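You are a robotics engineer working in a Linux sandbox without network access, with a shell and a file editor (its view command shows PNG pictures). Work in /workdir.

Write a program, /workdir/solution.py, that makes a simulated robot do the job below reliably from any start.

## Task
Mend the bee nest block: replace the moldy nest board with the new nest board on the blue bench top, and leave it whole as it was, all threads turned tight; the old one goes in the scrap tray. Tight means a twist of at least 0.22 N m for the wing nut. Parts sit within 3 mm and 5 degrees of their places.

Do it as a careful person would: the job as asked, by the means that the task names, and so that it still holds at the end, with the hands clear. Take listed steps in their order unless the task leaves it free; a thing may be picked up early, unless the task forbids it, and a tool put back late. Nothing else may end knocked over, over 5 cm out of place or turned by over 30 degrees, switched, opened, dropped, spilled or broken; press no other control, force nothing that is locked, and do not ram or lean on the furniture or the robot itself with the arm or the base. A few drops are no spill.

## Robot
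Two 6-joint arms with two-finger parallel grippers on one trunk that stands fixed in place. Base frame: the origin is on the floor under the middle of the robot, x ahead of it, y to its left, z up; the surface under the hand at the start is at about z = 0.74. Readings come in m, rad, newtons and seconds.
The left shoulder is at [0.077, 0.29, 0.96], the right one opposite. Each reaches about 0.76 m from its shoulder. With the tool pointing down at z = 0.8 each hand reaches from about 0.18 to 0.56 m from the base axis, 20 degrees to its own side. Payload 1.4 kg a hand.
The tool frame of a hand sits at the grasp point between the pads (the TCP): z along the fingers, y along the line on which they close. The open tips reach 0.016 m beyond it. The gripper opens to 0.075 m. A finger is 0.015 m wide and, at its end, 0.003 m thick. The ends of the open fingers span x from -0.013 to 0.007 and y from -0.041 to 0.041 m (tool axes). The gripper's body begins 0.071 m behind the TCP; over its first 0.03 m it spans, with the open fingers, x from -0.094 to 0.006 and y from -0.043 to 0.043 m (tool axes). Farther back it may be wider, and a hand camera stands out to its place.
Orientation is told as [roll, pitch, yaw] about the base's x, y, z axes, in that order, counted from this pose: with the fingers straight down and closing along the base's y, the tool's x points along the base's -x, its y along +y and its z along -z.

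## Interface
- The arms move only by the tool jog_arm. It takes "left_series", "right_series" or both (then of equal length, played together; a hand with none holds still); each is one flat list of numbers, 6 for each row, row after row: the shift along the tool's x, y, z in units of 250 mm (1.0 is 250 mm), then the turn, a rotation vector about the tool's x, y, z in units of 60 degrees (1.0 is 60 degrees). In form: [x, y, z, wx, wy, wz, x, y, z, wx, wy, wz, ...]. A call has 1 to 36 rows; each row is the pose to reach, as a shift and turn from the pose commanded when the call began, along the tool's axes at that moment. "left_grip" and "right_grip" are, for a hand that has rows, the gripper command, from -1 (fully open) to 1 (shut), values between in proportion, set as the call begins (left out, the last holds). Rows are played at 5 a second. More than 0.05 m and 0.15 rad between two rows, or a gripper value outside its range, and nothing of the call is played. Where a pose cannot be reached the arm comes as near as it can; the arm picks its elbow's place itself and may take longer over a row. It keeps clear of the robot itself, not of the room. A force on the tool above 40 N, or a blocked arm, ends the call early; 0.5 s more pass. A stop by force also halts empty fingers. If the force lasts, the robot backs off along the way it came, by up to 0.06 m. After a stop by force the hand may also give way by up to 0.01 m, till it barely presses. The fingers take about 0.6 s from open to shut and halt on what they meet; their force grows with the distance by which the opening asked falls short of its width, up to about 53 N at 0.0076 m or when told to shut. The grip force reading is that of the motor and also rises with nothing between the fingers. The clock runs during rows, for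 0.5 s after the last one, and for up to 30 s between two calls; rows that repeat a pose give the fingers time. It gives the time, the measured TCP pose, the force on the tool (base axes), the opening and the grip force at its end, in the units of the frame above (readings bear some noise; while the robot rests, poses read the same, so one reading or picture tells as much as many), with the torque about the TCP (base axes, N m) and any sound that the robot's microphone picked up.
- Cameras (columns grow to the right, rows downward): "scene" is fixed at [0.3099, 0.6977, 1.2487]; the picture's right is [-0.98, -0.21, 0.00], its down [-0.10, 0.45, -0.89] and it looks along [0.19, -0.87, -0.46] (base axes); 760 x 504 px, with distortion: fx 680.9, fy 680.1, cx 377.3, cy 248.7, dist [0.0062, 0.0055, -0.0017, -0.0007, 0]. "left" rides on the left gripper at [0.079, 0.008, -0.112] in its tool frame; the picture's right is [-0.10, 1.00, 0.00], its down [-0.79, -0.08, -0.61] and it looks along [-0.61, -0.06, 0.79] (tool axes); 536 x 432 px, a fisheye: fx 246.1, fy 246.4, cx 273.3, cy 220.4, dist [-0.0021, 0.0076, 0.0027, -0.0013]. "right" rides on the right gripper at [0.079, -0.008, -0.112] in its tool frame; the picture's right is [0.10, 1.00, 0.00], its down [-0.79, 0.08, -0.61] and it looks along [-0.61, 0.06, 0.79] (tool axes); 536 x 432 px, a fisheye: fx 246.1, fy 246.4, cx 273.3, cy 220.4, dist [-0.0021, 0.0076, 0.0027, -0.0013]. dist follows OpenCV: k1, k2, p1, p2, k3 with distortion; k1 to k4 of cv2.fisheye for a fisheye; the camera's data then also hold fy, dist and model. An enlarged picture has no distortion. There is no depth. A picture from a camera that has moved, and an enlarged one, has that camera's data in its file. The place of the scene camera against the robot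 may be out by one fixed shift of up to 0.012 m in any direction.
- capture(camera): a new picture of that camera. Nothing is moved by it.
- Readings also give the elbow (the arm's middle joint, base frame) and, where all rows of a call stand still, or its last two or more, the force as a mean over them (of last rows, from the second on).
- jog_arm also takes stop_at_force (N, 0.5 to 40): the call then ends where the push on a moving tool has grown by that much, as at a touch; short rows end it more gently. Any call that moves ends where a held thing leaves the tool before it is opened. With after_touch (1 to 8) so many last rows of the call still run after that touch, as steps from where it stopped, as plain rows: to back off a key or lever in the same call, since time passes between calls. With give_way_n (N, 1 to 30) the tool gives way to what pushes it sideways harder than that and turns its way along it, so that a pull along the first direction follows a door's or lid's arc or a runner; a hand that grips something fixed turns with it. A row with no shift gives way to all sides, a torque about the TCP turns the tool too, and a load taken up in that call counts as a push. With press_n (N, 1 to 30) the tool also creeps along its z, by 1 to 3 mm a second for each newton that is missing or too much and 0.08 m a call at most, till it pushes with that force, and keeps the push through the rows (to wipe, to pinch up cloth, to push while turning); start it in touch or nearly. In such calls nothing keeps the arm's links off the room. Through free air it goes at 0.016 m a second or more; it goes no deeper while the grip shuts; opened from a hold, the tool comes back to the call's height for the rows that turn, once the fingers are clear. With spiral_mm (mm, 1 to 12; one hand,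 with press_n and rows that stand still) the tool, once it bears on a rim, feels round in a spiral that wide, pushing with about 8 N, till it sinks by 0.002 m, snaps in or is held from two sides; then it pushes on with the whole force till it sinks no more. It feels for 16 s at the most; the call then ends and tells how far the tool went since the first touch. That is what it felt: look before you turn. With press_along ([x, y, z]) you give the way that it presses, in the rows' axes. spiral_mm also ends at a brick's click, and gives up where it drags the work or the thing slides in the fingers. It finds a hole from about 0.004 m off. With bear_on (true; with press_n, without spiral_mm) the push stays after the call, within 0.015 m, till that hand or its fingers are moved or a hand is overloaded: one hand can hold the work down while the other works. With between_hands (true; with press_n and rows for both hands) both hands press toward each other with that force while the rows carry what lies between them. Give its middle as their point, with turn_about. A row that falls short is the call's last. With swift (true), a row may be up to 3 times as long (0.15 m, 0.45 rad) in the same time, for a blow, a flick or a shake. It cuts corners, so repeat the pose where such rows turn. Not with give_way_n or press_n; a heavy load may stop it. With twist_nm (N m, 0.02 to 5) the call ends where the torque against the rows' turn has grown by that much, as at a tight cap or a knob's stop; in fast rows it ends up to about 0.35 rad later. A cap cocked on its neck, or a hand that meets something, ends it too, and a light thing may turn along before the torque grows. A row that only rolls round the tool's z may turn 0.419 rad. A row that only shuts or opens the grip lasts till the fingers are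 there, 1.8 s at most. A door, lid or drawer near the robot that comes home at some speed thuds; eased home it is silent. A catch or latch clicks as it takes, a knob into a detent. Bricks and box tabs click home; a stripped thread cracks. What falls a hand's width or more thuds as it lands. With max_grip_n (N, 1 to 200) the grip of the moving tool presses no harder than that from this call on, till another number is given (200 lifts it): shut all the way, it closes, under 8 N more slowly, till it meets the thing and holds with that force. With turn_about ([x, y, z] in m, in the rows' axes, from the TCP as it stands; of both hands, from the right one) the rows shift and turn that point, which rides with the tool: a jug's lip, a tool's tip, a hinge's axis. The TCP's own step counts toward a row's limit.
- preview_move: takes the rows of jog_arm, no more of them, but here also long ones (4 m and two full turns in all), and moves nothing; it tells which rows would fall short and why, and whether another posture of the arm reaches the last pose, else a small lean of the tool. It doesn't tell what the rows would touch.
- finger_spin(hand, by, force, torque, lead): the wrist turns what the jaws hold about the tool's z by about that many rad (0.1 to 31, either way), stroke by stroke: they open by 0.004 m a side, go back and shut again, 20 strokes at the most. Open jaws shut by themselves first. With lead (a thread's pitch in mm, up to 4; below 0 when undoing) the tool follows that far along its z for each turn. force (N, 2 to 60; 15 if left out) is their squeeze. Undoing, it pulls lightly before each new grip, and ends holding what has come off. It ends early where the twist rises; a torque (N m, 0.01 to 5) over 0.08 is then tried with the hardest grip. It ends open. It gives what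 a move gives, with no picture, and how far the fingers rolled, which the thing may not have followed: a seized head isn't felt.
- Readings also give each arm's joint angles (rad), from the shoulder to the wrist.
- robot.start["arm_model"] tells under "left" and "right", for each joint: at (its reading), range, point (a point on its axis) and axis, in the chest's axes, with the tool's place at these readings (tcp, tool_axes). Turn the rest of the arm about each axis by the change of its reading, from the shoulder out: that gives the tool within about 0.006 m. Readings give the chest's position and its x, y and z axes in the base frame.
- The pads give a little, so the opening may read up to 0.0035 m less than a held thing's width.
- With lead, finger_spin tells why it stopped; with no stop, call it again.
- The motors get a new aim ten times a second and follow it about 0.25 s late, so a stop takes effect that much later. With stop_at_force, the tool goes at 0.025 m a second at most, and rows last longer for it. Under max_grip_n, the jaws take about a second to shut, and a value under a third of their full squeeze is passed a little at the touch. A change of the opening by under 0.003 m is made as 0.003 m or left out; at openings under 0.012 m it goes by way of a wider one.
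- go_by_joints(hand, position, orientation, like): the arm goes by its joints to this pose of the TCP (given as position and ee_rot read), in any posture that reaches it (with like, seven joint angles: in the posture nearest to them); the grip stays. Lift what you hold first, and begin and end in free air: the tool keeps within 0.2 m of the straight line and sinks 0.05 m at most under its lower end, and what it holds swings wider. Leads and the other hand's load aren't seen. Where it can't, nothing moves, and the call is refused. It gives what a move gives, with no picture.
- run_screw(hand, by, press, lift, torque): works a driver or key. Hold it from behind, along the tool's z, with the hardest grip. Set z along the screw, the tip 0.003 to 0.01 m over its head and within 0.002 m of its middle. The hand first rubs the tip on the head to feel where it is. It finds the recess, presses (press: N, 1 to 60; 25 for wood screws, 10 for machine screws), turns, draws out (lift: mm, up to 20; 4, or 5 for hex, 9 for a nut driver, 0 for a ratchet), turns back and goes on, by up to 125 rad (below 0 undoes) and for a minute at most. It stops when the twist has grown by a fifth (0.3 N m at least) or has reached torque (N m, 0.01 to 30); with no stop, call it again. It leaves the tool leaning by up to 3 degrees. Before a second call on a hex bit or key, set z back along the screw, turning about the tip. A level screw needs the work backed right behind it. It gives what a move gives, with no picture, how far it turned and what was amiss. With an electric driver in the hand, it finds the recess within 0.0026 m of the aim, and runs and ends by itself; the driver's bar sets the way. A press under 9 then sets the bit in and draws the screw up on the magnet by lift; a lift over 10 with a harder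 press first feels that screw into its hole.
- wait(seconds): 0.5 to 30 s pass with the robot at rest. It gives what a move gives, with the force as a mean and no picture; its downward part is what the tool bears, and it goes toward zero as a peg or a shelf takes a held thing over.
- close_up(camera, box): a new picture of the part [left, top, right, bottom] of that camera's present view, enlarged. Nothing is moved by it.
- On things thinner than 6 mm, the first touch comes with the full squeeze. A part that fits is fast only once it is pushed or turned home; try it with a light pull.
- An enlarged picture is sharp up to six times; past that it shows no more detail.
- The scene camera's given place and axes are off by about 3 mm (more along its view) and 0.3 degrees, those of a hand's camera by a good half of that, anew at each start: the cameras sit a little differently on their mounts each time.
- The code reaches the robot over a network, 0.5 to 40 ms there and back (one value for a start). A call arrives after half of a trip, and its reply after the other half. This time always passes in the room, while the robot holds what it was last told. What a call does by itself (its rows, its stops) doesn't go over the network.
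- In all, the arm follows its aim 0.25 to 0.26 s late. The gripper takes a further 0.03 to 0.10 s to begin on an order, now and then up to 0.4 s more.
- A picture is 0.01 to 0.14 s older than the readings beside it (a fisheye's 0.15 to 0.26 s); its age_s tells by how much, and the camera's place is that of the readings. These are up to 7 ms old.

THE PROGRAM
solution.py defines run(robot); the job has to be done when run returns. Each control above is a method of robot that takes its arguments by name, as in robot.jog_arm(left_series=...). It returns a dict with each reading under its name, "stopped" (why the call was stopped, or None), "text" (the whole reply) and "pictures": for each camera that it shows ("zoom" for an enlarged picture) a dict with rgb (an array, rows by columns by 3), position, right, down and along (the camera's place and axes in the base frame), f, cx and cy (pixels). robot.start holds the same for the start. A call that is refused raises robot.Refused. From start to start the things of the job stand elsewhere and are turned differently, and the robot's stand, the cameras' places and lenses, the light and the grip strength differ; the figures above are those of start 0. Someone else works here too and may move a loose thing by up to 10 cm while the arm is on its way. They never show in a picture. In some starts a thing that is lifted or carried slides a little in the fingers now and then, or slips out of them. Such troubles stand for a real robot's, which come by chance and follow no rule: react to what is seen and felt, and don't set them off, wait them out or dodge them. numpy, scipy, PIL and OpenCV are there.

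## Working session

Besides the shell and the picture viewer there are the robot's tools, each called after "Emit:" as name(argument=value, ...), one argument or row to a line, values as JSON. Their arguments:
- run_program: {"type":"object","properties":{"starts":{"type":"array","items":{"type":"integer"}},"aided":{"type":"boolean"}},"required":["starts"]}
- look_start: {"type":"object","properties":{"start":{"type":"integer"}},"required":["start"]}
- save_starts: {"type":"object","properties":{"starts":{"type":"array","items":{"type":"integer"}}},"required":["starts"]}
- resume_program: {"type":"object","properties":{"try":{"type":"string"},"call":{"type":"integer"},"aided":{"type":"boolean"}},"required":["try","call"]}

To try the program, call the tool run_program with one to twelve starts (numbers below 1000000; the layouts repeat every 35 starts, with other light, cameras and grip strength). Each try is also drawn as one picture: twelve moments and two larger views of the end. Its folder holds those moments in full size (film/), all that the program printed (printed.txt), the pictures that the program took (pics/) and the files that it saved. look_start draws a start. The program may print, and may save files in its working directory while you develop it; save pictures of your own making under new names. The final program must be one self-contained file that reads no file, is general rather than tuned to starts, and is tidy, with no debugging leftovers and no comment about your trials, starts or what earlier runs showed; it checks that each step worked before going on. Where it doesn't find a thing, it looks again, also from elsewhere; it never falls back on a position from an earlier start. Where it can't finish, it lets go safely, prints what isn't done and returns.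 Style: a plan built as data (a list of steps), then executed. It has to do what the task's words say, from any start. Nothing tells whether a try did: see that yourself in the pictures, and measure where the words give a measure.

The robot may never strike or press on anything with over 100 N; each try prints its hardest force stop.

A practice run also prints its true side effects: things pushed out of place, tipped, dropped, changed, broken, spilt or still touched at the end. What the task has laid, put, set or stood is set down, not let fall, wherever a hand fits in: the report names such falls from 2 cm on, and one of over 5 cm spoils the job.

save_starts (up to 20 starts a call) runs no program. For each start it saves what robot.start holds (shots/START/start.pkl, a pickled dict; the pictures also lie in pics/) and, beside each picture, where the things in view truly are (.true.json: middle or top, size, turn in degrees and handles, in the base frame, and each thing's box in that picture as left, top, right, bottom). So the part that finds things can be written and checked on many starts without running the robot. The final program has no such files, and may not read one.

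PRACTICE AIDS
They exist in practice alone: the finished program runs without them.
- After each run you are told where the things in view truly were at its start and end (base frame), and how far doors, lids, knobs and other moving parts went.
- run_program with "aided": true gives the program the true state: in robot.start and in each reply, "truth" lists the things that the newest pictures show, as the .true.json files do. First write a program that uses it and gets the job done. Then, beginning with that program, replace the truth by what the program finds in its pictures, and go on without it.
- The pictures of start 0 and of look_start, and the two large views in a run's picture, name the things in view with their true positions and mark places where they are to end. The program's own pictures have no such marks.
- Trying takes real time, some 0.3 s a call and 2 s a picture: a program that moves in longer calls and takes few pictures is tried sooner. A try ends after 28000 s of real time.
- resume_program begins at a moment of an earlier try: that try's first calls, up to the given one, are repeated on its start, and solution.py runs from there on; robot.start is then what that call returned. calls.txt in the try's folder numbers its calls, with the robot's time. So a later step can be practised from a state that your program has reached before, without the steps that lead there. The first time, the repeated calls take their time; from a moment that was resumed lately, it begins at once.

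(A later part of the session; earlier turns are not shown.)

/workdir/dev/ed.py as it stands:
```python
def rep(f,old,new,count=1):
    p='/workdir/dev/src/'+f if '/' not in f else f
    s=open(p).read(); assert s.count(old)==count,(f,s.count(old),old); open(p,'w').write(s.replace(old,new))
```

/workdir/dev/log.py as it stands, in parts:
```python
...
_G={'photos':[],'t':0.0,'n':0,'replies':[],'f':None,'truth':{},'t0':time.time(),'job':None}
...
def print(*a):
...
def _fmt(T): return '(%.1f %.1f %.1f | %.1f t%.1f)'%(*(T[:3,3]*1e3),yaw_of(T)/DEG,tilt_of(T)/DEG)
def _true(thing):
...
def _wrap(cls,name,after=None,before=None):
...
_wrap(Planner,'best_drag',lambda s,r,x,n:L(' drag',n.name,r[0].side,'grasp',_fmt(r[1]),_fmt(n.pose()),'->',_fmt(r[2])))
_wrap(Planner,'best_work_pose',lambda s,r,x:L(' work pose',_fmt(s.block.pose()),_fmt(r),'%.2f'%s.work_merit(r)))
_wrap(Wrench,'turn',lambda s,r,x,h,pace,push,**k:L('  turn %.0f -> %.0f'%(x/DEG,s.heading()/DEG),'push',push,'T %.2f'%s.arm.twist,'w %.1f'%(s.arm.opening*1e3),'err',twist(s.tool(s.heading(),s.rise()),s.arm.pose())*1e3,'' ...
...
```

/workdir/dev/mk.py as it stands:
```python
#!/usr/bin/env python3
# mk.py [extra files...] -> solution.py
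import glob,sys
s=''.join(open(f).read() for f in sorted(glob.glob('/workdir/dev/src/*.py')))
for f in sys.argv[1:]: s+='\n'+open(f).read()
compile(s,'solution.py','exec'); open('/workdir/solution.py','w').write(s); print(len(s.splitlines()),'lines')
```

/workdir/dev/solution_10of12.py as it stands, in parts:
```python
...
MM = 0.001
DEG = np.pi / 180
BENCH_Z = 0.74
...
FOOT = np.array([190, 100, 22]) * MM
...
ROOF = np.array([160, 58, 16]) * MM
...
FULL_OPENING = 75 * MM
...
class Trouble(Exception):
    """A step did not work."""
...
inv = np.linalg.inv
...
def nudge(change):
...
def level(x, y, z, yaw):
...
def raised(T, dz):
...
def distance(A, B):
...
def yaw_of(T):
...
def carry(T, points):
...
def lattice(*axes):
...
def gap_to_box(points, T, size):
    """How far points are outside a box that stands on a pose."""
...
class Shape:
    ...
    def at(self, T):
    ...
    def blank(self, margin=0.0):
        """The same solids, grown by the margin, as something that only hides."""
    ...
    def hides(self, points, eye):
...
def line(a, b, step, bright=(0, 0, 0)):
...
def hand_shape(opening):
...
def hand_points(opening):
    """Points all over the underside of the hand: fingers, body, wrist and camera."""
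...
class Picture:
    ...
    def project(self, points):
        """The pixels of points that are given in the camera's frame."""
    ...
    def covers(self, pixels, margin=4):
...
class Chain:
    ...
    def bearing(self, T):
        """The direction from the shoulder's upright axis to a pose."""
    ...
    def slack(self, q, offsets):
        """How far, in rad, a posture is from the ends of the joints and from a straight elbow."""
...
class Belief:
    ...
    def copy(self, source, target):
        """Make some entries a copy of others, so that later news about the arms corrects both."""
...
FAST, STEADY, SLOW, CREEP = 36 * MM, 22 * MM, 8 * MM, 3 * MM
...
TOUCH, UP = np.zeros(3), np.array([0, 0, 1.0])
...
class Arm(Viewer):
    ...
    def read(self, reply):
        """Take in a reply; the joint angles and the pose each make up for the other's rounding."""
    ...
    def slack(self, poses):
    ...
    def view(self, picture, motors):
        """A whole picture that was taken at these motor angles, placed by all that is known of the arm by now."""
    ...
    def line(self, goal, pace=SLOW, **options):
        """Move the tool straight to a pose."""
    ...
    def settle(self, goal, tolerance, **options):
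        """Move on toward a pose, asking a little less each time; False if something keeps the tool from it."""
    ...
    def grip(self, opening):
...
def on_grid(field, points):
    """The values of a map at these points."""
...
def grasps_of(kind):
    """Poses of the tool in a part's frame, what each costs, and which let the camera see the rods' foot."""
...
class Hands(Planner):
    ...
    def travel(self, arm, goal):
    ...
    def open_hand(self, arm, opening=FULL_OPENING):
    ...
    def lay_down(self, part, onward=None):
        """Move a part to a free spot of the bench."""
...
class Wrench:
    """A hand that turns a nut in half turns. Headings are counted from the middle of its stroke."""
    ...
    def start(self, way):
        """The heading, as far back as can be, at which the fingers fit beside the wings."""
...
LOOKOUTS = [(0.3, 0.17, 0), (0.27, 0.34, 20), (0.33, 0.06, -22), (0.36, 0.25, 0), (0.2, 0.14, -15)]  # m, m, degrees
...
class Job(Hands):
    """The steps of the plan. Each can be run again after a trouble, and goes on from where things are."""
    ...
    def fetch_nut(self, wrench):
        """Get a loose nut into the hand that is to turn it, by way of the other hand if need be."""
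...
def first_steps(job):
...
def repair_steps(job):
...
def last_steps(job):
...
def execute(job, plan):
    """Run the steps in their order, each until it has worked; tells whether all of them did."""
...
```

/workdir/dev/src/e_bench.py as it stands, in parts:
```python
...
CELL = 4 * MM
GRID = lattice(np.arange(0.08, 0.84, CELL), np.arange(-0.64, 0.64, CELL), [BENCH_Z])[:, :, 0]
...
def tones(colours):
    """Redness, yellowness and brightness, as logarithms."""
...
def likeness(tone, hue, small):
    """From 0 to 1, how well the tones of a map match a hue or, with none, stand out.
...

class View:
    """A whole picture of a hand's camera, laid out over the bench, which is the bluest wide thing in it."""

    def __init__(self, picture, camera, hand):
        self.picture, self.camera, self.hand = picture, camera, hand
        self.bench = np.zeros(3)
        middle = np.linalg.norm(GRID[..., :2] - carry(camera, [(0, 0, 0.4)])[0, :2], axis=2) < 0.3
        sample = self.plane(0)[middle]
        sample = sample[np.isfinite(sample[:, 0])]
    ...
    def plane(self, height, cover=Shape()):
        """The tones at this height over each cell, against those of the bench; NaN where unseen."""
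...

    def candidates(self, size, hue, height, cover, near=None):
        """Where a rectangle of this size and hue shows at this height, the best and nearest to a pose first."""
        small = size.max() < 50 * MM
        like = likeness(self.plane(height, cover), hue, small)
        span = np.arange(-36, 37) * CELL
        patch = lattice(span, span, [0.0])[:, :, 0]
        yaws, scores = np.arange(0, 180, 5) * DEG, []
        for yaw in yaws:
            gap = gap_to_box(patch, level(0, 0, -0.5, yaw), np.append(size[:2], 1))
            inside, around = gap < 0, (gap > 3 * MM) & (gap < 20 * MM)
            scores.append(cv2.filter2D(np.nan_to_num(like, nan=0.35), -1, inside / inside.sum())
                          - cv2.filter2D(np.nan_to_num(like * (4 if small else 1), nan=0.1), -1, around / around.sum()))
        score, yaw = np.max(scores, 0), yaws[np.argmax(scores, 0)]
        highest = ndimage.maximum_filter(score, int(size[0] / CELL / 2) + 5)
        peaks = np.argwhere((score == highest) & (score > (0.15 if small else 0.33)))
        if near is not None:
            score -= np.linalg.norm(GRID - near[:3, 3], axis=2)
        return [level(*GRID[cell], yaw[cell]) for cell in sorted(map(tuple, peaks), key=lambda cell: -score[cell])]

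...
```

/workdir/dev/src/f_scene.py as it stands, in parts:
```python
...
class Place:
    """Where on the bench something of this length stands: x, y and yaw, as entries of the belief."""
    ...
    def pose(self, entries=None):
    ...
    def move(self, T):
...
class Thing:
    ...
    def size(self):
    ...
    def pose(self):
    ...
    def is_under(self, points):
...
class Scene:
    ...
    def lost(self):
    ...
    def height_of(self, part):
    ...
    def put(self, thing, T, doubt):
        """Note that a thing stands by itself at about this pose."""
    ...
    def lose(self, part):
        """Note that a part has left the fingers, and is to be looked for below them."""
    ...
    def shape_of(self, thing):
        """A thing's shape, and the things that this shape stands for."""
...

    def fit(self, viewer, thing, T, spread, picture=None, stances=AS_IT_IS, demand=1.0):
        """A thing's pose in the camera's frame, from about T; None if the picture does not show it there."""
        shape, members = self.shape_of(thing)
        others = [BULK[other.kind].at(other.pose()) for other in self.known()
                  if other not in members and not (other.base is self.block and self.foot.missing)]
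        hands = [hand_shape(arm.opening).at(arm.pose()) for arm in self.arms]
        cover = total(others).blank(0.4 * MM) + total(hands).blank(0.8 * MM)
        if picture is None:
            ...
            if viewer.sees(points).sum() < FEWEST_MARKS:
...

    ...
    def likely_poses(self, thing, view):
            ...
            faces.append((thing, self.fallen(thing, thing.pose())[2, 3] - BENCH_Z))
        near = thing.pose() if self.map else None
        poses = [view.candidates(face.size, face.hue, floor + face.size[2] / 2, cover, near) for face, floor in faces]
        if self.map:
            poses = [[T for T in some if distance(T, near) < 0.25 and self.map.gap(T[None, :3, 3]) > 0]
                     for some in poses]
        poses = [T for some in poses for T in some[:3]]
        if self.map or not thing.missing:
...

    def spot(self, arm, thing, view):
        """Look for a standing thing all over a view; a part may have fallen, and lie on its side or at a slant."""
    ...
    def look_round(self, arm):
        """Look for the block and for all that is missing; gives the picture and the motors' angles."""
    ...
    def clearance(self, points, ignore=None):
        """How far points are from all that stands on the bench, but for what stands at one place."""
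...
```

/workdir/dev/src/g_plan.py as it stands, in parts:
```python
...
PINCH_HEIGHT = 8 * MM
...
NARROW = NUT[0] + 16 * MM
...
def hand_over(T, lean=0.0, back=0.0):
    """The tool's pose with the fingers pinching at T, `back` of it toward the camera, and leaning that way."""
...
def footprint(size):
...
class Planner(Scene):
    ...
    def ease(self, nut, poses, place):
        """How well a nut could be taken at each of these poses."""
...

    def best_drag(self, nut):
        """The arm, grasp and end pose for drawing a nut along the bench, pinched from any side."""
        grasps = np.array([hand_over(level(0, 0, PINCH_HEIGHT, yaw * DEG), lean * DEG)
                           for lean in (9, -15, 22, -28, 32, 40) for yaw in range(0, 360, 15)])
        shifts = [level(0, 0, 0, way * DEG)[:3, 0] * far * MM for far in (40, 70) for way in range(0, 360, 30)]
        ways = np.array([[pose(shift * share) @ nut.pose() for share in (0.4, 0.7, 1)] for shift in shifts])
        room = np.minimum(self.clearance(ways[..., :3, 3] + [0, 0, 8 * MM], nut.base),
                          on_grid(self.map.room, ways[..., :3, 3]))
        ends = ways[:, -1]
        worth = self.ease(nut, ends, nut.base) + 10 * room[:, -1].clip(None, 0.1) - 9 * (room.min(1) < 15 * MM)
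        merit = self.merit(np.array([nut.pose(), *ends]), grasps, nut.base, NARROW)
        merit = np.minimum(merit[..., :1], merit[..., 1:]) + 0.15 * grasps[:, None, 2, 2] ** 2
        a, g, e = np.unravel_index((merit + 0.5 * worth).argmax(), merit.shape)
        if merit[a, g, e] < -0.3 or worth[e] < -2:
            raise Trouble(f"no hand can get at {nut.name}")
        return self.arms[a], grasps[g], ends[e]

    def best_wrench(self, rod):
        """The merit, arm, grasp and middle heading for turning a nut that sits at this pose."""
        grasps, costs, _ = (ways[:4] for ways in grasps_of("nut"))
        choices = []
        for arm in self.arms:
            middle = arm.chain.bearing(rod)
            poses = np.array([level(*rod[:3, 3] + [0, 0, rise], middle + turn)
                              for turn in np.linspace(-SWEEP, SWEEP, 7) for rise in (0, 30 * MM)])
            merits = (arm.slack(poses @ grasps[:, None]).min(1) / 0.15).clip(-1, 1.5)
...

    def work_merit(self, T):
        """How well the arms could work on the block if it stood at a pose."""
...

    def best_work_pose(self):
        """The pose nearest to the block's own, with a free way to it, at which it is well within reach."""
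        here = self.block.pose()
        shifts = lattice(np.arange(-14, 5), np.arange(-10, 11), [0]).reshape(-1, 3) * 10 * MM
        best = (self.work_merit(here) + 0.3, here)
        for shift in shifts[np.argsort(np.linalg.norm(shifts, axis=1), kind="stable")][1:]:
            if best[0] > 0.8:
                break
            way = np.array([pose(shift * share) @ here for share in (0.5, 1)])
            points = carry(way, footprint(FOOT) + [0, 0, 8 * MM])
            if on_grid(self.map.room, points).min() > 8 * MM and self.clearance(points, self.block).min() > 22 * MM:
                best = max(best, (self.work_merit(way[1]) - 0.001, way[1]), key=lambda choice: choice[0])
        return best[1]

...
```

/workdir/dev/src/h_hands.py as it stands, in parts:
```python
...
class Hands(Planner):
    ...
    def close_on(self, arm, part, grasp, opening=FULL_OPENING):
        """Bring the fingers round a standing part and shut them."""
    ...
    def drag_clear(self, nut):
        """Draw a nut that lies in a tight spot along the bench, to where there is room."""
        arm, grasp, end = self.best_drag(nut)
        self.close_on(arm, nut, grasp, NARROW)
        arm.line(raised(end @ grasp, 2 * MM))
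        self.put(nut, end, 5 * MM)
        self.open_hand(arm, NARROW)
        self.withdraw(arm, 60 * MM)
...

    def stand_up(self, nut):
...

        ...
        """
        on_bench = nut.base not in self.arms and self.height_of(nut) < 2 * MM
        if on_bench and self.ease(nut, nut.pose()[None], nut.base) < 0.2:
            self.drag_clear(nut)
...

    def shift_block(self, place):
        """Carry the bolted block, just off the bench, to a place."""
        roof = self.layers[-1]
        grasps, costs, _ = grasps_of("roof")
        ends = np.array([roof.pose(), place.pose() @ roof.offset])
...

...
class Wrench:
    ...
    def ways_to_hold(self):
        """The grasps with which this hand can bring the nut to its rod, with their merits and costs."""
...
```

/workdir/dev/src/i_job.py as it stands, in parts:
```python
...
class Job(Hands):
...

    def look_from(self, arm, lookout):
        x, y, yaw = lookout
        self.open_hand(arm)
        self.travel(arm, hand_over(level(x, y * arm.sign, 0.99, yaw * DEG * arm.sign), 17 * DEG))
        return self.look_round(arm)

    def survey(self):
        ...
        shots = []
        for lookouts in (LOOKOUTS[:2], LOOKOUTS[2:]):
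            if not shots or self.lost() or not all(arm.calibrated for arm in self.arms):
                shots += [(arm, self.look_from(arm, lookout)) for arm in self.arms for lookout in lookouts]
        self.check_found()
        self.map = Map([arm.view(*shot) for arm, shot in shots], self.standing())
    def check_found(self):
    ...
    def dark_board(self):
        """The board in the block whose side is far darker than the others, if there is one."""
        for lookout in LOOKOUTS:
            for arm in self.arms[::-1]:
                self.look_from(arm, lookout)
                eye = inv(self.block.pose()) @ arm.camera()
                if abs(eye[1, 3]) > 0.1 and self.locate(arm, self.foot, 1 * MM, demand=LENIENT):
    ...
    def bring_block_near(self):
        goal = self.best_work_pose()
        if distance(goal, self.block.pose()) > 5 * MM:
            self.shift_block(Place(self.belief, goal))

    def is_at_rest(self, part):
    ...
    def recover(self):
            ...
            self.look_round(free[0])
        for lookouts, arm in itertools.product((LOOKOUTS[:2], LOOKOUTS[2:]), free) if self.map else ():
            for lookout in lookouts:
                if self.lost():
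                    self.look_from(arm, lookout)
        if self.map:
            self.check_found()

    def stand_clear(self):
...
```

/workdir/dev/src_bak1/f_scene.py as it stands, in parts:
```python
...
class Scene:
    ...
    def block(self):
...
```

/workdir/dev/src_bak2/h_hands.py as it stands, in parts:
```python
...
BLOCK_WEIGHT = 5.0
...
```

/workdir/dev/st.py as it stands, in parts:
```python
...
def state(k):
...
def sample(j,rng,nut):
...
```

```bash
cd /workdir/dev && python3 - <<'E'
from ed import rep
s=open('src/g_plan.py').read()
a=s.index('    def best_drag'); b=s.index('    def best_wrench')
s=s[:a]+'''    def best_drag(self, nut):
        """The merit, arm, grasp and way for drawing a nut to open ground, pinched from any side.

        One that lies on something is lifted over that thing's edge.
        """
        here, height = nut.pose(), self.height_of(nut)
        rise = 30 * MM * (height > 2 * MM)
        grasps = np.array([hand_over(level(0, 0, PINCH_HEIGHT, yaw * DEG), lean * DEG)
                           for lean in (9, -15, 22, -28, 32, 40) for yaw in range(0, 360, 15)])
        eyes = (here @ grasps @ self.arms[0].told_mount)[:, :3, 3]
        grasps = grasps[~self.whole_block().hides(eyes, here[:3, 3] + PINCH_HEIGHT * UP)]
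        shifts = [level(0, 0, 0, way * DEG)[:3, 0] * far * MM for far in (45, 80) for way in range(0, 360, 30)]
        stages = ((0, rise), (0.4, rise), (0.7, rise), (1, rise), (1, -height))
        ways = np.array([[pose(shift * share + up * UP) @ here for share, up in stages] for shift in shifts])
        points = ways[:, 1:, :3, 3] + PINCH_HEIGHT * UP
        room = np.minimum(self.clearance(points, nut.base), on_grid(self.map.room, points))
        ends = ways[:, -1]
        worth = self.ease(nut, ends, nut.base) + 10 * room[:, -1].clip(None, 0.1)
        merit = self.merit(np.array([here, *ends]), grasps, nut.base, NARROW)
        merit = np.minimum(merit[..., :1], merit[..., 1:]) + 0.15 * grasps[:, None, 2, 2] ** 2
        merit -= 9 * (room.min(1) < 15 * MM)
        a, g, e = np.unravel_index((merit + 0.5 * worth).argmax(), merit.shape)
        return merit[a, g, e], self.arms[a], grasps[g], ways[e, [0, 3, 4] if rise else [4]]

'''+s[b:]
open('src/g_plan.py','w').write(s)
rep('g_plan.py','''    def best_work_pose(self):
        """The pose nearest to the block's own, with a free way to it, at which it is well within reach."""
        here = self.block.pose()
        shifts = lattice(np.arange(-14, 5), np.arange(-10, 11), [0]).reshape(-1, 3) * 10 * MM
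        best = (self.work_merit(here) + 0.3, here)
        for shift in shifts[np.argsort(np.linalg.norm(shifts, axis=1), kind="stable")][1:]:
            if best[0] > 0.8:
                break
            way = np.array([pose(shift * share) @ here for share in (0.5, 1)])
            points = carry(way, footprint(FOOT) + [0, 0, 8 * MM])
            if on_grid(self.map.room, points).min() > 8 * MM and self.clearance(points, self.block).min() > 22 * MM:
''','''    def crowds(self, T, nut):
        """Whether the block, standing at a pose, leaves a hand too little room at a nut."""
        return nut is not None and gap_to_box(nut.pose()[None, :3, 3], T, FOOT)[0] < 75 * MM

    def best_work_pose(self, nut=None):
        """The pose nearest to the block's own, with a free way to it, that is well within reach and clear of a nut."""
        here = self.block.pose()
        shifts = lattice(np.arange(-14, 5), np.arange(-10, 11), [0]).reshape(-1, 3) * 10 * MM
        best = (0 if self.crowds(here, nut) else self.work_merit(here) + 0.3, here)
        for shift in shifts[np.argsort(np.linalg.norm(shifts, axis=1), kind="stable")][1:]:
            if best[0] > 0.8:
                break
            way = np.array([pose(shift * share) @ here for share in (0.5, 1)])
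            points = carry(way, footprint(FOOT) + [0, 0, 8 * MM])
            if (not self.crowds(way[1], nut) and on_grid(self.map.room, points).min() > 8 * MM
                    and self.clearance(points, self.block).min() > 22 * MM):
''')
rep('f_scene.py','''    def fit(self, viewer, thing, T''','''    def whole_block(self):
        return self.shape_of(self.foot)[0].at(self.block.pose())

    def fit(self, viewer, thing, T''')
rep('h_hands.py','''        """Draw a nut that lies in a tight spot along the bench, to where there is room."""
        arm, grasp, end = self.best_drag(nut)
        self.close_on(arm, nut, grasp, NARROW)
        arm.line(raised(end @ grasp, 2 * MM))
        self.put(nut, end, 5 * MM)
''','''        """Draw a nut out of a tight spot. Where the block leaves no room for that, push it aside first."""
        merit, arm, grasp, way = self.best_drag(nut)
        if merit < 0.1 and self.height_of(nut) < 2 * MM and self.move_block(self.best_work_pose(nut)):
            merit, arm, grasp, way = self.best_drag(nut)
        if merit < -0.3:
            raise Trouble(f"no hand can get at {nut.name}")
        self.close_on(arm, nut, grasp, NARROW)
        for T in way:
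            arm.line(raised(T @ grasp, 2 * MM))
        self.put(nut, way[-1], 5 * MM)
''')
rep('h_hands.py','''        on_bench = nut.base not in self.arms and self.height_of(nut) < 2 * MM
        if on_bench and self.ease''','''        low_down = nut.base not in self.arms and self.height_of(nut) < FOOT[2] + 2 * MM
        if low_down and self.ease''')
rep('h_hands.py','''    def shift_block(self, place):
        """Carry the bolted block, just off the bench, to a place."""
        roof = self.layers[-1]
''','''    def move_block(self, goal):
        """Take the block by its roof to a pose, if that is elsewhere: just off the bench if it is bolted, else slid."""
        if distance(goal, self.block.pose()) < 0.5 * MM:
            return False
        roof, place = self.layers[-1], Place(self.belief, goal)
        bolted = all(nut.base is self.block for nut in self.nuts)
        lift, weight = bolted * 5 * MM, bolted * BLOCK_WEIGHT * UP
''')
E
grep -n "shift_block" src/*.py; sed -n '/def move_block/,/^# ---/p' src/h_hands.py
```

```text
src/i_job.py:67:            self.shift_block(Place(self.belief, goal))
src/i_job.py:167:            self.shift_block(Place(self.belief, self.home.pose() @ nudge(allowance)))
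    def move_block(self, goal):
        """Take the block by its roof to a pose, if that is elsewhere: just off the bench if it is bolted, else slid."""
        if distance(goal, self.block.pose()) < 0.5 * MM:
            return False
        roof, place = self.layers[-1], Place(self.belief, goal)
        bolted = all(nut.base is self.block for nut in self.nuts)
        lift, weight = bolted * 5 * MM, bolted * BLOCK_WEIGHT * UP
        grasps, costs, _ = grasps_of("roof")
        ends = np.array([roof.pose(), place.pose() @ roof.offset])
        merit = self.merit(ends, grasps, self.block).min(2) - costs - 8 * np.abs(grasps[:, 0, 3])
        a, g = np.unravel_index(merit.argmax(), merit.shape)
        arm = self.arms[a]
        self.grasp(arm, roof, grasps[g])
        offset = inv(arm.pose()) @ self.block.pose()
        try:
            arm.line(raised(arm.pose(), 5 * MM), CREEP, push=BLOCK_WEIGHT * UP)
            arm.line(raised(place.pose(), 5 * MM) @ inv(offset), SLOW, push=BLOCK_WEIGHT * UP)
            arm.settle(raised(place.pose(), 3 * MM) @ inv(offset), 1.5 * MM, push=BLOCK_WEIGHT * UP)
            arm.line(raised(place.pose(), -2 * MM) @ inv(offset), CREEP, push=TOUCH)
        finally:
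            self.block.move(arm.pose() @ offset)
            self.block.loosen(2 * MM)
        self.open_hand(arm)
        self.withdraw(arm, 45 * MM)
        self.look(arm, self.foot, 2 * MM)


# ---------------------------------------------------------------- turning a wing nut
```

```bash
cd /workdir/dev && python3 - <<'E'
from ed import rep
s=open('src/h_hands.py').read()
a=s.index('    def move_block'); b=s.index('        finally:\n            self.block.move')
s=s[:a]+'''    def shift_block(self, goal):
        """Take the block by its roof to a pose: just off the bench if it is bolted, else sliding."""
        if np.allclose(goal, self.block.pose()):
            return
        roof, bolted = self.layers[-1], all(nut.base is self.block for nut in self.nuts)
        lift, weight = bolted * 5 * MM, bolted * BLOCK_WEIGHT * UP
        grasps, costs, _ = grasps_of("roof")
        ends = np.array([roof.pose(), goal @ roof.offset])
        merit = self.merit(ends, grasps, self.block).min(2) - costs - 8 * np.abs(grasps[:, 0, 3])
        a, g = np.unravel_index(merit.argmax(), merit.shape)
        arm = self.arms[a]
        self.grasp(arm, roof, grasps[g])
        offset = inv(arm.pose()) @ self.block.pose()
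        try:
            arm.line(raised(arm.pose(), lift), CREEP, push=weight)
            arm.line(raised(goal, lift) @ inv(offset), SLOW, push=weight)
            arm.settle(raised(goal, 0.6 * lift) @ inv(offset), 1.5 * MM, push=weight)
            arm.line(raised(goal, -2 * MM) @ inv(offset), CREEP, push=TOUCH)
'''+s[b:]
open('src/h_hands.py','w').write(s)
rep('h_hands.py','''        if merit < 0.1 and self.height_of(nut) < 2 * MM and self.move_block(self.best_work_pose(nut)):
''','''        if merit < 0.1 and self.height_of(nut) < 2 * MM and self.crowds(self.block.pose(), nut):
            self.shift_block(self.best_work_pose(nut))
''')
rep('i_job.py','''        goal = self.best_work_pose()
        if distance(goal, self.block.pose()) > 5 * MM:
            self.shift_block(Place(self.belief, goal))
''','''        self.shift_block(self.best_work_pose())
''')
rep('i_job.py','self.shift_block(Place(self.belief, self.home.pose() @ nudge(allowance)))','self.shift_block(self.home.pose() @ nudge(allowance))')
E
cat > n4.py <<'E'
from st import *
import collections
rng=np.random.default_rng(1); C=collections.Counter(); t=time.time()
for f in sorted(glob.glob('states/*.pkl'))[int(sys.argv[1])::2]:
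    k=int(os.path.basename(f)[:-4]); j=state(k); nut=j.nuts[1]; nut.kind='toppled'; out=[]; B=j.block.pose()
    j.put(nut,level(2,2,BENCH_Z,0),0)
    for n in range(14):
        j.block.move(B)
        T,where,p=sample(j,rng,nut)
        if n==0 and k==22: T,where=level(.484,-.136,BENCH_Z,0),'bench'; print('197',B[:2,3])
        j.put(nut,T,0)
        e=j.ease(nut,T[None],nut.base)[0]; r='direct' if e>=.2 else 'marginal' if e>-.1 and len(j.ways_to_hold(nut)[0]) else 'FAIL'
        if j.height_of(nut)<.024 and e<.2:
            m=j.best_drag(nut)[0]; r='drag'
            if m<.1 and where=='bench' and j.crowds(B,nut):
                G=j.best_work_pose(nut); j.block.move(G); m2=j.best_drag(nut)[0]; r='slide' if distance(G,B)>.001 else 'noslide'
                out.append((r,'%.2f>%.2f'%(m,m2),np.round((G-B)[:2,3]*1e3).tolist())); m=m2
            if m<-.3: r='FAIL'
            elif m<.1: r+='-'
        C[where,r]+=1
        if r=='FAIL': out.append((where,*np.round((T-B)[:2,3]*1e3).astype(int).tolist()))
    print(k,out,flush=True)
print(sorted(C.items()),time.time()-t)
E
export OMP_NUM_THREADS=1; (python3 n4.py 0 > o0.txt 2>&1 &); python3 n4.py 1; sleep 25; cat o0.txt
```

```text
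10 []
15 [('ledge', 35, -30), ('ledge', 25, -52), ('ledge', 66, 22), ('slide', '-0.25>1.15', [-60.0, 30.0])]
17 [('slide', '-0.30>1.11', [-40.0, 20.0]), ('slide', '-0.64>1.11', [-50.0, 20.0]), ('ledge', 15, -58), ('slide', '-0.40>1.14', [-50.0, 20.0])]
20 []
197 [ 0.41 -0.07]
22 [('slide', '0.02>0.93', [-60.0, 60.0])]
25 []
3 [('ledge', 63, 15), ('slide', '-0.52>1.14', [-50.0, 10.0])]
34 [('bench', 191, 131)]
5 [('bench', 150, -11), ('slide', '-0.52>0.17', [-20.0, 20.0])]
8 []
[(('bench', 'FAIL'), 2), (('bench', 'direct'), 24), (('bench', 'drag'), 60), (('bench', 'slide'), 7), (('board', 'direct'), 1), (('ledge', 'FAIL'), 5), (('ledge', 'drag'), 7), (('ledge', 'drag-'), 2), (('roof', 'direct'), 17), (('roof', 'marginal'), 15)] 90.29758906364441
1 [('slide', '-0.00>1.13', [30.0, 50.0]), ('slide', '-0.07>1.14', [-80.0, 0.0]), ('noslide', '0.08>0.08', [0.0, 0.0])]
12 [('slide', '-0.25>1.15', [-60.0, 30.0])]
16 [('ledge', 15, -58), ('slide', '-0.10>0.75', [-10.0, 10.0])]
18 [('slide', '-0.52>0.94', [-40.0, 10.0]), ('slide', '-0.12>0.76', [-30.0, 10.0]), ('slide', '-0.37>0.25', [-10.0, 0.0])]
21 [('noslide', '-0.47>-0.47', [0.0, 0.0]), ('bench', -75, 2), ('ledge', -56, -9)]
24 [('slide', '0.08>1.15', [40.0, -50.0]), ('ledge', -39, 28)]
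29 [('ledge', 63, 15)]
33 [('slide', '0.06>1.15', [0.0, 70.0])]
4 []
7 []
9 [('slide', '-0.01>1.13', [-70.0, 0.0]), ('ledge', 35, -26), ('ledge', 74, 47), ('slide', '-0.61>1.08', [-60.0, 0.0])]
[(('bench', 'FAIL'), 1), (('bench', 'direct'), 25), (('bench', 'drag'), 64), (('bench', 'noslide-'), 1), (('bench', 'slide'), 11), (('board', 'direct'), 1), (('ledge', 'FAIL'), 6), (('ledge', 'drag'), 8), (('ledge', 'drag-'), 3), (('roof', 'direct'), 18), (('roof', 'marginal'), 16)] 104.16495776176453
```

```bash
cd /workdir/dev && python3 - <<'E'
from ed import rep
rep('h_hands.py','''        if merit < 0.1 and self.height_of(nut) < 2 * MM and self.crowds(self.block.pose(), nut):
            self.shift_block(self.best_work_pose(nut))
''','''        if merit < 0.1 and self.crowds(self.block.pose(), nut):
            on_foot, offset = self.foot.is_under(nut.pose()[None, :3, 3]), inv(self.block.pose()) @ nut.pose()
            self.shift_block(self.best_work_pose(nut))
            if on_foot:
                self.put(nut, self.block.pose() @ offset, 3 * MM)
''')
E
cat > n5.py <<'E'
from st import *
def look(arm,l): x,y,yaw=l; return hand_over(level(x,y*arm.sign,.99,yaw*DEG*arm.sign),17*DEG)
def visible(j,arm,T,P):
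    C=T@arm.told_mount; w=arm.whole_view
    return w.covers(w.project(carry(inv(C),P)))&~(j.whole_block().blank(4*MM)+hand_shape(FULL_OPENING).blank(2*MM).at(T)).hides(P,C[:3,3])
res={}
for f in sorted(glob.glob('states/*.pkl')):
    k=int(os.path.basename(f)[:-4]); j=state(k); B=j.block.pose()
    L=lattice(np.arange(-.2,.2,.01),np.arange(-.16,.16,.01),[0.]).reshape(-1,3); L=L[gap_to_box(L+[0,0,.01],np.eye(4),ROOF)>.009]
    L[:,2]=np.where(gap_to_box(L+[0,0,.01],np.eye(4),FOOT)<0,.028,.006); P=carry(B,L)
    seen=np.any([visible(j,a,look(a,l),P) for a in j.arms for l in LOOKOUTS],0)
    far=np.sign((inv(B)@[0,0,0,1])[1])*-1
    out=[]
    for z,lean,back in ((.95,0,0),(.95,-15,0),(.95,-15,.03),(.92,-25,.0)):
        s=seen.copy(); n=0
        for a in j.arms:
            for turn in (-110,110):
                T=hand_over(level(*B[:2,3],z,a.chain.bearing(B)+turn*DEG),lean*DEG,back)
                if a.slack(T)>0.02 and j.clearance(carry(T,hand_points(FULL_OPENING))).min()>.015: s|=visible(j,a,T,P); n+=1
        out.append((n,int((~s).sum())))
    print(k,'unseen',(~seen).sum(),'of',len(P),out,flush=True)
E
python3 n5.py
```

```text
1 unseen 29 of 1161 [(2, 29), (2, 29), (2, 29), (4, 29)]
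10 unseen 55 of 1161 [(2, 19), (2, 19), (2, 19), (4, 19)]
12 unseen 73 of 1161 [(2, 19), (2, 19), (2, 19), (4, 19)]
15 unseen 67 of 1161 [(0, 67), (2, 19), (2, 19), (4, 19)]
16 unseen 42 of 1161 [(2, 30), (2, 32), (2, 30), (2, 42)]
17 unseen 39 of 1161 [(2, 29), (2, 29), (2, 29), (2, 39)]
18 unseen 48 of 1161 [(0, 48), (2, 32), (2, 30), (2, 44)]
20 unseen 40 of 1161 [(2, 19), (4, 19), (4, 19), (4, 19)]
21 unseen 19 of 1161 [(2, 19), (4, 19), (4, 19), (4, 19)]
22 unseen 73 of 1161 [(2, 19), (2, 19), (2, 19), (4, 19)]
24 unseen 26 of 1161 [(2, 19), (4, 19), (4, 19), (4, 19)]
25 unseen 61 of 1161 [(0, 61), (4, 19), (4, 19), (4, 19)]
29 unseen 47 of 1161 [(0, 47), (2, 19), (2, 19), (4, 19)]
3 unseen 32 of 1161 [(2, 30), (2, 32), (2, 30), (2, 32)]
33 unseen 39 of 1161 [(2, 29), (2, 29), (2, 29), (2, 39)]
34 unseen 27 of 1161 [(2, 19), (4, 19), (4, 19), (4, 19)]
4 unseen 56 of 1161 [(2, 19), (4, 19), (4, 19), (4, 19)]
5 unseen 56 of 1161 [(0, 56), (2, 29), (2, 29), (2, 42)]
7 unseen 40 of 1161 [(2, 19), (4, 19), (4, 19), (4, 19)]
8 unseen 19 of 1161 [(2, 19), (4, 19), (4, 19), (4, 19)]
9 unseen 39 of 1161 [(2, 29), (2, 29), (2, 29), (2, 39)]
```

```bash
cd /workdir/dev && cat x5.py; grep -n "spot? wing\|lose\|PLANT" /workdir/runs/022_start42/log.txt | cut -c1-170 | head -20
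```

```text
# ---- practice only: let a nut fall and see the program pick it up again
def _drop(job, part, rng, height, tilt):
    _, arm, grasp, spot = job.best_spot(part)
    job.take(arm, part, grasp)
    T = raised(spot, height) @ pose(turn=tilt) @ inv(part.offset)
    bad = lambda T: arm.slack(T) < 0 or job.clearance(carry(T, hand_points(FULL_OPENING))).min() < .015
    if bad(T): T = raised(spot, height) @ pose(turn=-np.array(tilt)) @ inv(part.offset)
    if bad(T): T = raised(spot, height) @ inv(part.offset)
    job.travel(arm, T); _G['dropped']=1
    arm.grip(FULL_OPENING)
    arm.line(raised(arm.pose(), 30 * MM))
    L('DROPPED', _fmt(part.pose()), [(t['name'], np.round(np.array(t['centre']) * 1e3), t['yaw'], t['tilt']) for t in _G['truth'] if 'wing nut' in t['name'] and 'centre' in t])
def _run(robot):
    job = Job(robot); rng = np.random.default_rng(int(robot.start['left_position'][0] * 1e6))
    if not execute(job, first_steps(job)): return
    nut = job.nuts[0]
    if execute(job, repair_steps(job)[:2]):
        for k in range(4):
            tilt = [(25 * DEG, 0, 0), (-25 * DEG, 0, 0), (0, 25 * DEG, 0), (25 * DEG, 15 * DEG, 0)][k]
            if not execute(job, [('drop', _drop, job, nut, rng, rng.uniform(30, 70) * MM, tilt)]): break
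            if not execute(job, [('pick up again', job.take_off_nut, nut)]): break
            L('RESULT', _fmt(nut.pose()), _true(nut))
    execute(job, last_steps(job))
188: 133  231.8  lose wing nut 1 (480.6 140.3 780.4 | 139.8 t0.3) -> (480.6 140.3 740.0 | 139.8 t0.0) 
202: 145  236.2  spot? wing nut 1 left True (467.2 122.7 740.0 | 63.0 t0.0) TRUE d[ 3.8 -5.7 -0.5] yaw -1 tilt 117
292: 214  360.9  lose wing nut 1 (540.8 -232.1 763.0 | 100.8 t59.8) -> (540.8 -232.1 740.0 | 100.8 t0.0) 
301: 220  365.6  spot? wing nut 1 right True (546.1 -245.6 740.0 | 158.4 t0.0) TRUE d[-2.1 -6.4 -0.5] yaw -1 tilt 0
327: 236  396.9  lose wing nut 1 (299.7 -160.0 778.7 | 99.9 t0.0) -> (299.7 -160.0 740.0 | 99.9 t0.0) 
341: 247  400.4  spot? wing nut 1 right True (381.6 -89.6 740.0 | -170.9 t0.0) TRUE d[ -5.6  26.6 115.5] yaw 52 tilt 0
```

```bash
cd /workdir/dev && python3 - <<'E'
from ed import rep
rep('i_job.py','''    def look_from(self, arm, lookout):
        x, y, yaw = lookout
        self.open_hand(arm)
        self.travel(arm, hand_over(level(x, y * arm.sign, 0.99, yaw * DEG * arm.sign), 17 * DEG))
        return self.look_round(arm)
''','''    def lookouts(self, arms, places):
        return [(arm, hand_over(level(x, y * arm.sign, 0.99, yaw * DEG * arm.sign), 17 * DEG))
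                for arm in arms for x, y, yaw in places]

    def lookouts_over_block(self, arms):
        """Arms and poses for seeing what the block hides from the other lookouts."""
        T = self.block.pose()
        ways = [(arm, hand_over(level(*T[:2, 3], 0.95, arm.chain.bearing(T) + turn * DEG), -15 * DEG))
                for arm in arms for turn in (-110, 110)]
        return [(arm, tool) for arm, tool in ways if arm.slack(tool) > 0.02]

    def look_from(self, arm, tool):
        self.open_hand(arm)
        self.travel(arm, tool)
        return self.look_round(arm)
''')
rep('i_job.py','''        for lookouts in (LOOKOUTS[:2], LOOKOUTS[2:]):
            if not shots or self.lost() or not all(arm.calibrated for arm in self.arms):
                shots += [(arm, self.look_from(arm, lookout)) for arm in self.arms for lookout in lookouts]
''','''        for places in (LOOKOUTS[:2], LOOKOUTS[2:]):
            if not shots or self.lost() or not all(arm.calibrated for arm in self.arms):
                shots += [(arm, self.look_from(arm, tool)) for arm, tool in self.lookouts(self.arms, places)]
''')
rep('i_job.py','''        for lookout in LOOKOUTS:
            for arm in self.arms[::-1]:
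                self.look_from(arm, lookout)
''','''        for place in LOOKOUTS:
            for arm, tool in self.lookouts(self.arms[::-1], [place]):
                self.look_from(arm, tool)
''')
rep('i_job.py','''        for lookouts, arm in itertools.product((LOOKOUTS[:2], LOOKOUTS[2:]), free) if self.map else ():
            for lookout in lookouts:
                if self.lost():
                    self.look_from(arm, lookout)
        if self.map:
            self.check_found()
''','''        if not self.map:
            return
        for arm, tool in (self.lookouts(free, LOOKOUTS[:2]) + self.lookouts_over_block(free)
                          + self.lookouts(free, LOOKOUTS[2:])):
            if self.lost():
                self.look_from(arm, tool)
        self.check_found()
''')
rep('f_scene.py','''        near = thing.pose() if self.map else None
        poses = [view.candidates(face.size, face.hue, floor + face.size[2] / 2, cover, near) for face, floor in faces]
''','''        near = thing.pose() if self.map else None
        poses = [view.candidates(face.size, face.hue, floor + face.size[2] / 2, cover, near) for face, floor in faces]
        if thing in self.nuts:
            ledge = gap_to_box(GRID + 10 * MM * UP, self.block.pose(), FOOT) < 0
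            poses.append(view.candidates(thing.size, None, FOOT[2] + 6 * MM, cover, near, ledge))
''')
rep('e_bench.py','''    def candidates(self, size, hue, height, cover, near=None):
        """Where a rectangle of this size and hue shows at this height, the best and nearest to a pose first."""
        small = size.max() < 50 * MM
        like = likeness(self.plane(height, cover), hue, small)
''','''    def candidates(self, size, hue, height, cover, near=None, ground=None):
        """Where a rectangle of this size and hue shows at this height, the best and nearest to a pose first.

        `ground` are the cells that it has to be on, if these are not of the bench.
        """
        small, tone = size.max() < 50 * MM, self.plane(height, cover)
        if ground is not None:
            ground = ground & np.isfinite(tone[..., 0])
            if not ground.any():
                return []
            tone = np.where(ground[..., None], tone - np.median(tone[ground], 0), np.nan)
        like = likeness(tone, hue, small)
''')
E
sed -n '/def candidates/,/def tops/p' src/e_bench.py
```

```text
    def candidates(self, size, hue, height, cover, near=None, ground=None):
        """Where a rectangle of this size and hue shows at this height, the best and nearest to a pose first.

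        `ground` are the cells that it has to be on, if these are not of the bench.
        """
        small, tone = size.max() < 50 * MM, self.plane(height, cover)
        if ground is not None:
            ground = ground & np.isfinite(tone[..., 0])
            if not ground.any():
                return []
            tone = np.where(ground[..., None], tone - np.median(tone[ground], 0), np.nan)
        like = likeness(tone, hue, small)
        span = np.arange(-36, 37) * CELL
        patch = lattice(span, span, [0.0])[:, :, 0]
        yaws, scores = np.arange(0, 180, 5) * DEG, []
        for yaw in yaws:
            gap = gap_to_box(patch, level(0, 0, -0.5, yaw), np.append(size[:2], 1))
            inside, around = gap < 0, (gap > 3 * MM) & (gap < 20 * MM)
            scores.append(cv2.filter2D(np.nan_to_num(like, nan=0.35), -1, inside / inside.sum())
                          - cv2.filter2D(np.nan_to_num(like * (4 if small else 1), nan=0.1), -1, around / around.sum()))
        score, yaw = np.max(scores, 0), yaws[np.argmax(scores, 0)]
        highest = ndimage.maximum_filter(score, int(size[0] / CELL / 2) + 5)
        peaks = np.argwhere((score == highest) & (score > (0.15 if small else 0.33)))
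        if near is not None:
            score -= np.linalg.norm(GRID - near[:3, 3], axis=2)
        return [level(*GRID[cell], yaw[cell]) for cell in sorted(map(tuple, peaks), key=lambda cell: -score[cell])]

    def tops(self):
```

```bash
cd /workdir/dev && python3 - <<'E'
from ed import rep
s=open('src/e_bench.py').read()
a=s.index('    def candidates'); b=s.index('    def tops')
s=s[:a]+'''    def patch(self, cells, height, cover):
        """Like plane, for these cells alone and against their own tones."""
        tone = np.where(cells[..., None], self.plane(height, cover), np.nan)
        return tone - np.nanmedian(tone, (0, 1)) if np.isfinite(tone).any() else tone

'''+s[b:]
c=s.index('class View:')
s=s[:c]+'''def candidates(tone, size, hue, near=None):
    """Where a rectangle of this size and hue shows in a map of tones, the best and nearest to a pose first."""
    small = size.max() < 50 * MM
    like = likeness(tone, hue, small)
    span = np.arange(-36, 37) * CELL
    patch = lattice(span, span, [0.0])[:, :, 0]
    yaws, scores = np.arange(0, 180, 5) * DEG, []
    for yaw in yaws:
        gap = gap_to_box(patch, level(0, 0, -0.5, yaw), np.append(size[:2], 1))
        inside, around = gap < 0, (gap > 3 * MM) & (gap < 20 * MM)
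        scores.append(cv2.filter2D(np.nan_to_num(like, nan=0.35), -1, inside / inside.sum())
                      - cv2.filter2D(np.nan_to_num(like * (4 if small else 1), nan=0.1), -1, around / around.sum()))
    score, yaw = np.max(scores, 0), yaws[np.argmax(scores, 0)]
    if small:
        score *= ndimage.binary_dilation(np.isfinite(like))
    highest = ndimage.maximum_filter(score, int(size[0] / CELL / 2) + 5)
    peaks = np.argwhere((score == highest) & (score > (0.15 if small else 0.33)))
    if near is not None:
        score -= np.linalg.norm(GRID - near[:3, 3], axis=2)
    return [level(*GRID[cell], yaw[cell]) for cell in sorted(map(tuple, peaks), key=lambda cell: -score[cell])]


'''+s[c:]
open('src/e_bench.py','w').write(s)
rep('f_scene.py','''        poses = [view.candidates(face.size, face.hue, floor + face.size[2] / 2, cover, near) for face, floor in faces]
        if thing in self.nuts:
            ledge = gap_to_box(GRID + 10 * MM * UP, self.block.pose(), FOOT) < 0
            poses.append(view.candidates(thing.size, None, FOOT[2] + 6 * MM, cover, near, ledge))
''','''        maps = [(face, view.plane(floor + face.size[2] / 2, cover)) for face, floor in faces]
        if thing in self.nuts:
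            ledge = gap_to_box(GRID + 10 * MM * UP, self.block.pose(), FOOT) < 0
            maps.append((thing, view.patch(ledge, FOOT[2] + 6 * MM, cover)))
        poses = [candidates(tone, face.size, face.hue, near) for face, tone in maps]
''')
E
cat > x8.py <<'E'
# ---- practice only: let a nut fall by the block from its carrying height and see the program fetch it
def _nuts(): return [(np.round(np.array(t['centre']) * 1e3), t['yaw'], t['tilt']) for t in _G['truth'] if 'wing nut' in t['name'] and 'centre' in t]
def _drop(job, nut, rng, k):
    w = Wrench(job, nut); job.fetch_nut(w); arm = nut.base
    B = job.block.pose(); side = np.sign((inv(B) @ [0, 0, 0, 1])[1])
    for _ in range(50):
        far = [-1, 1, -1, -1][k % 4] * side
        if k % 4 < 2: p = (rng.uniform(-.07, .07), far * rng.uniform(.037, .043))
        else: p = (rng.uniform(-.08, .08), far * rng.uniform(.05, .075))
        T = level(*carry(B, [[*p, 0]])[0, :2], BENCH_Z + rng.uniform(.085, .14), w.middle + rng.uniform(-1.5, 1.5))
        if k % 4 < 2: T = level(*T[:3, 3], yaw_of(B) + np.pi * rng.integers(2))
        T = T @ pose(turn=rng.normal(0, .08, 3)) @ inv(nut.offset)
        if arm.slack(T) > .02 and job.clearance(carry(T, hand_points(.03))).min() > .004: break
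    else: raise Trouble('no drop')
    job.travel(arm, raised(T, .03)); arm.line(T); arm.grip(.03); arm.line(raised(arm.pose(), 30 * MM)); job.lose(nut)
    L('DROPPED', _fmt(nut.pose()), 'in block', np.array(p) * 1e3, 'side', side)
def _fetch(job, nut):
    if nut.missing: raise Trouble('missing')
    print('found', _fmt(inv(job.block.pose()) @ nut.pose()), nut.kind, _true(nut))
    w = Wrench(job, nut); job.fetch_nut(w); job.lay_down(nut, w.ways_to_hold())
_wrap(Hands,'shift_block',lambda s,r,x,g:print('shift',_fmt(x),'goal',_fmt(g),'got',_fmt(s.block.pose()),_true(s.foot)),lambda s,g:s.block.pose())
def _run(robot):
    job = Job(robot); rng = np.random.default_rng(int(robot.start['left_position'][0] * 1e6))
    if not execute(job, first_steps(job)): return
    nut = job.nuts[0]
    if execute(job, repair_steps(job)[:2 + rng.integers(2)]):
        first = rng.integers(4)
        for k in range(first, first + 3):
            if not execute(job, [('drop', _drop, job, nut, rng, k)]): break
            if not execute(job, [('fetch', _fetch, job, nut)]): break
            print('fetched', _true(nut))
    execute(job, last_steps(job))
E
sed -i "s/^_wrap(Planner,'best_drag'.*/_wrap(Planner,'best_drag',lambda s,r,x,n:L(' drag',n.name,'%.2f'%r[0],r[1].side,'grasp',_fmt(r[2]),_fmt(n.pose()),'->',_fmt(r[3][-1])))/; s/^_wrap(Planner,'best_work_pose',lambda s,r,x:/_wrap(Planner,'best_work_pose',lambda s,r,x,*a:/" log.py
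python3 mk.py log.py x8.py; awk 'length>120' src/*.py; grep -n "candidates" src/*.py
```

```text
2252 lines
src/e_bench.py:34:def candidates(tone, size, hue, near=None):
src/f_scene.py:208:        poses = [candidates(tone, face.size, face.hue, near) for face, tone in maps]
```

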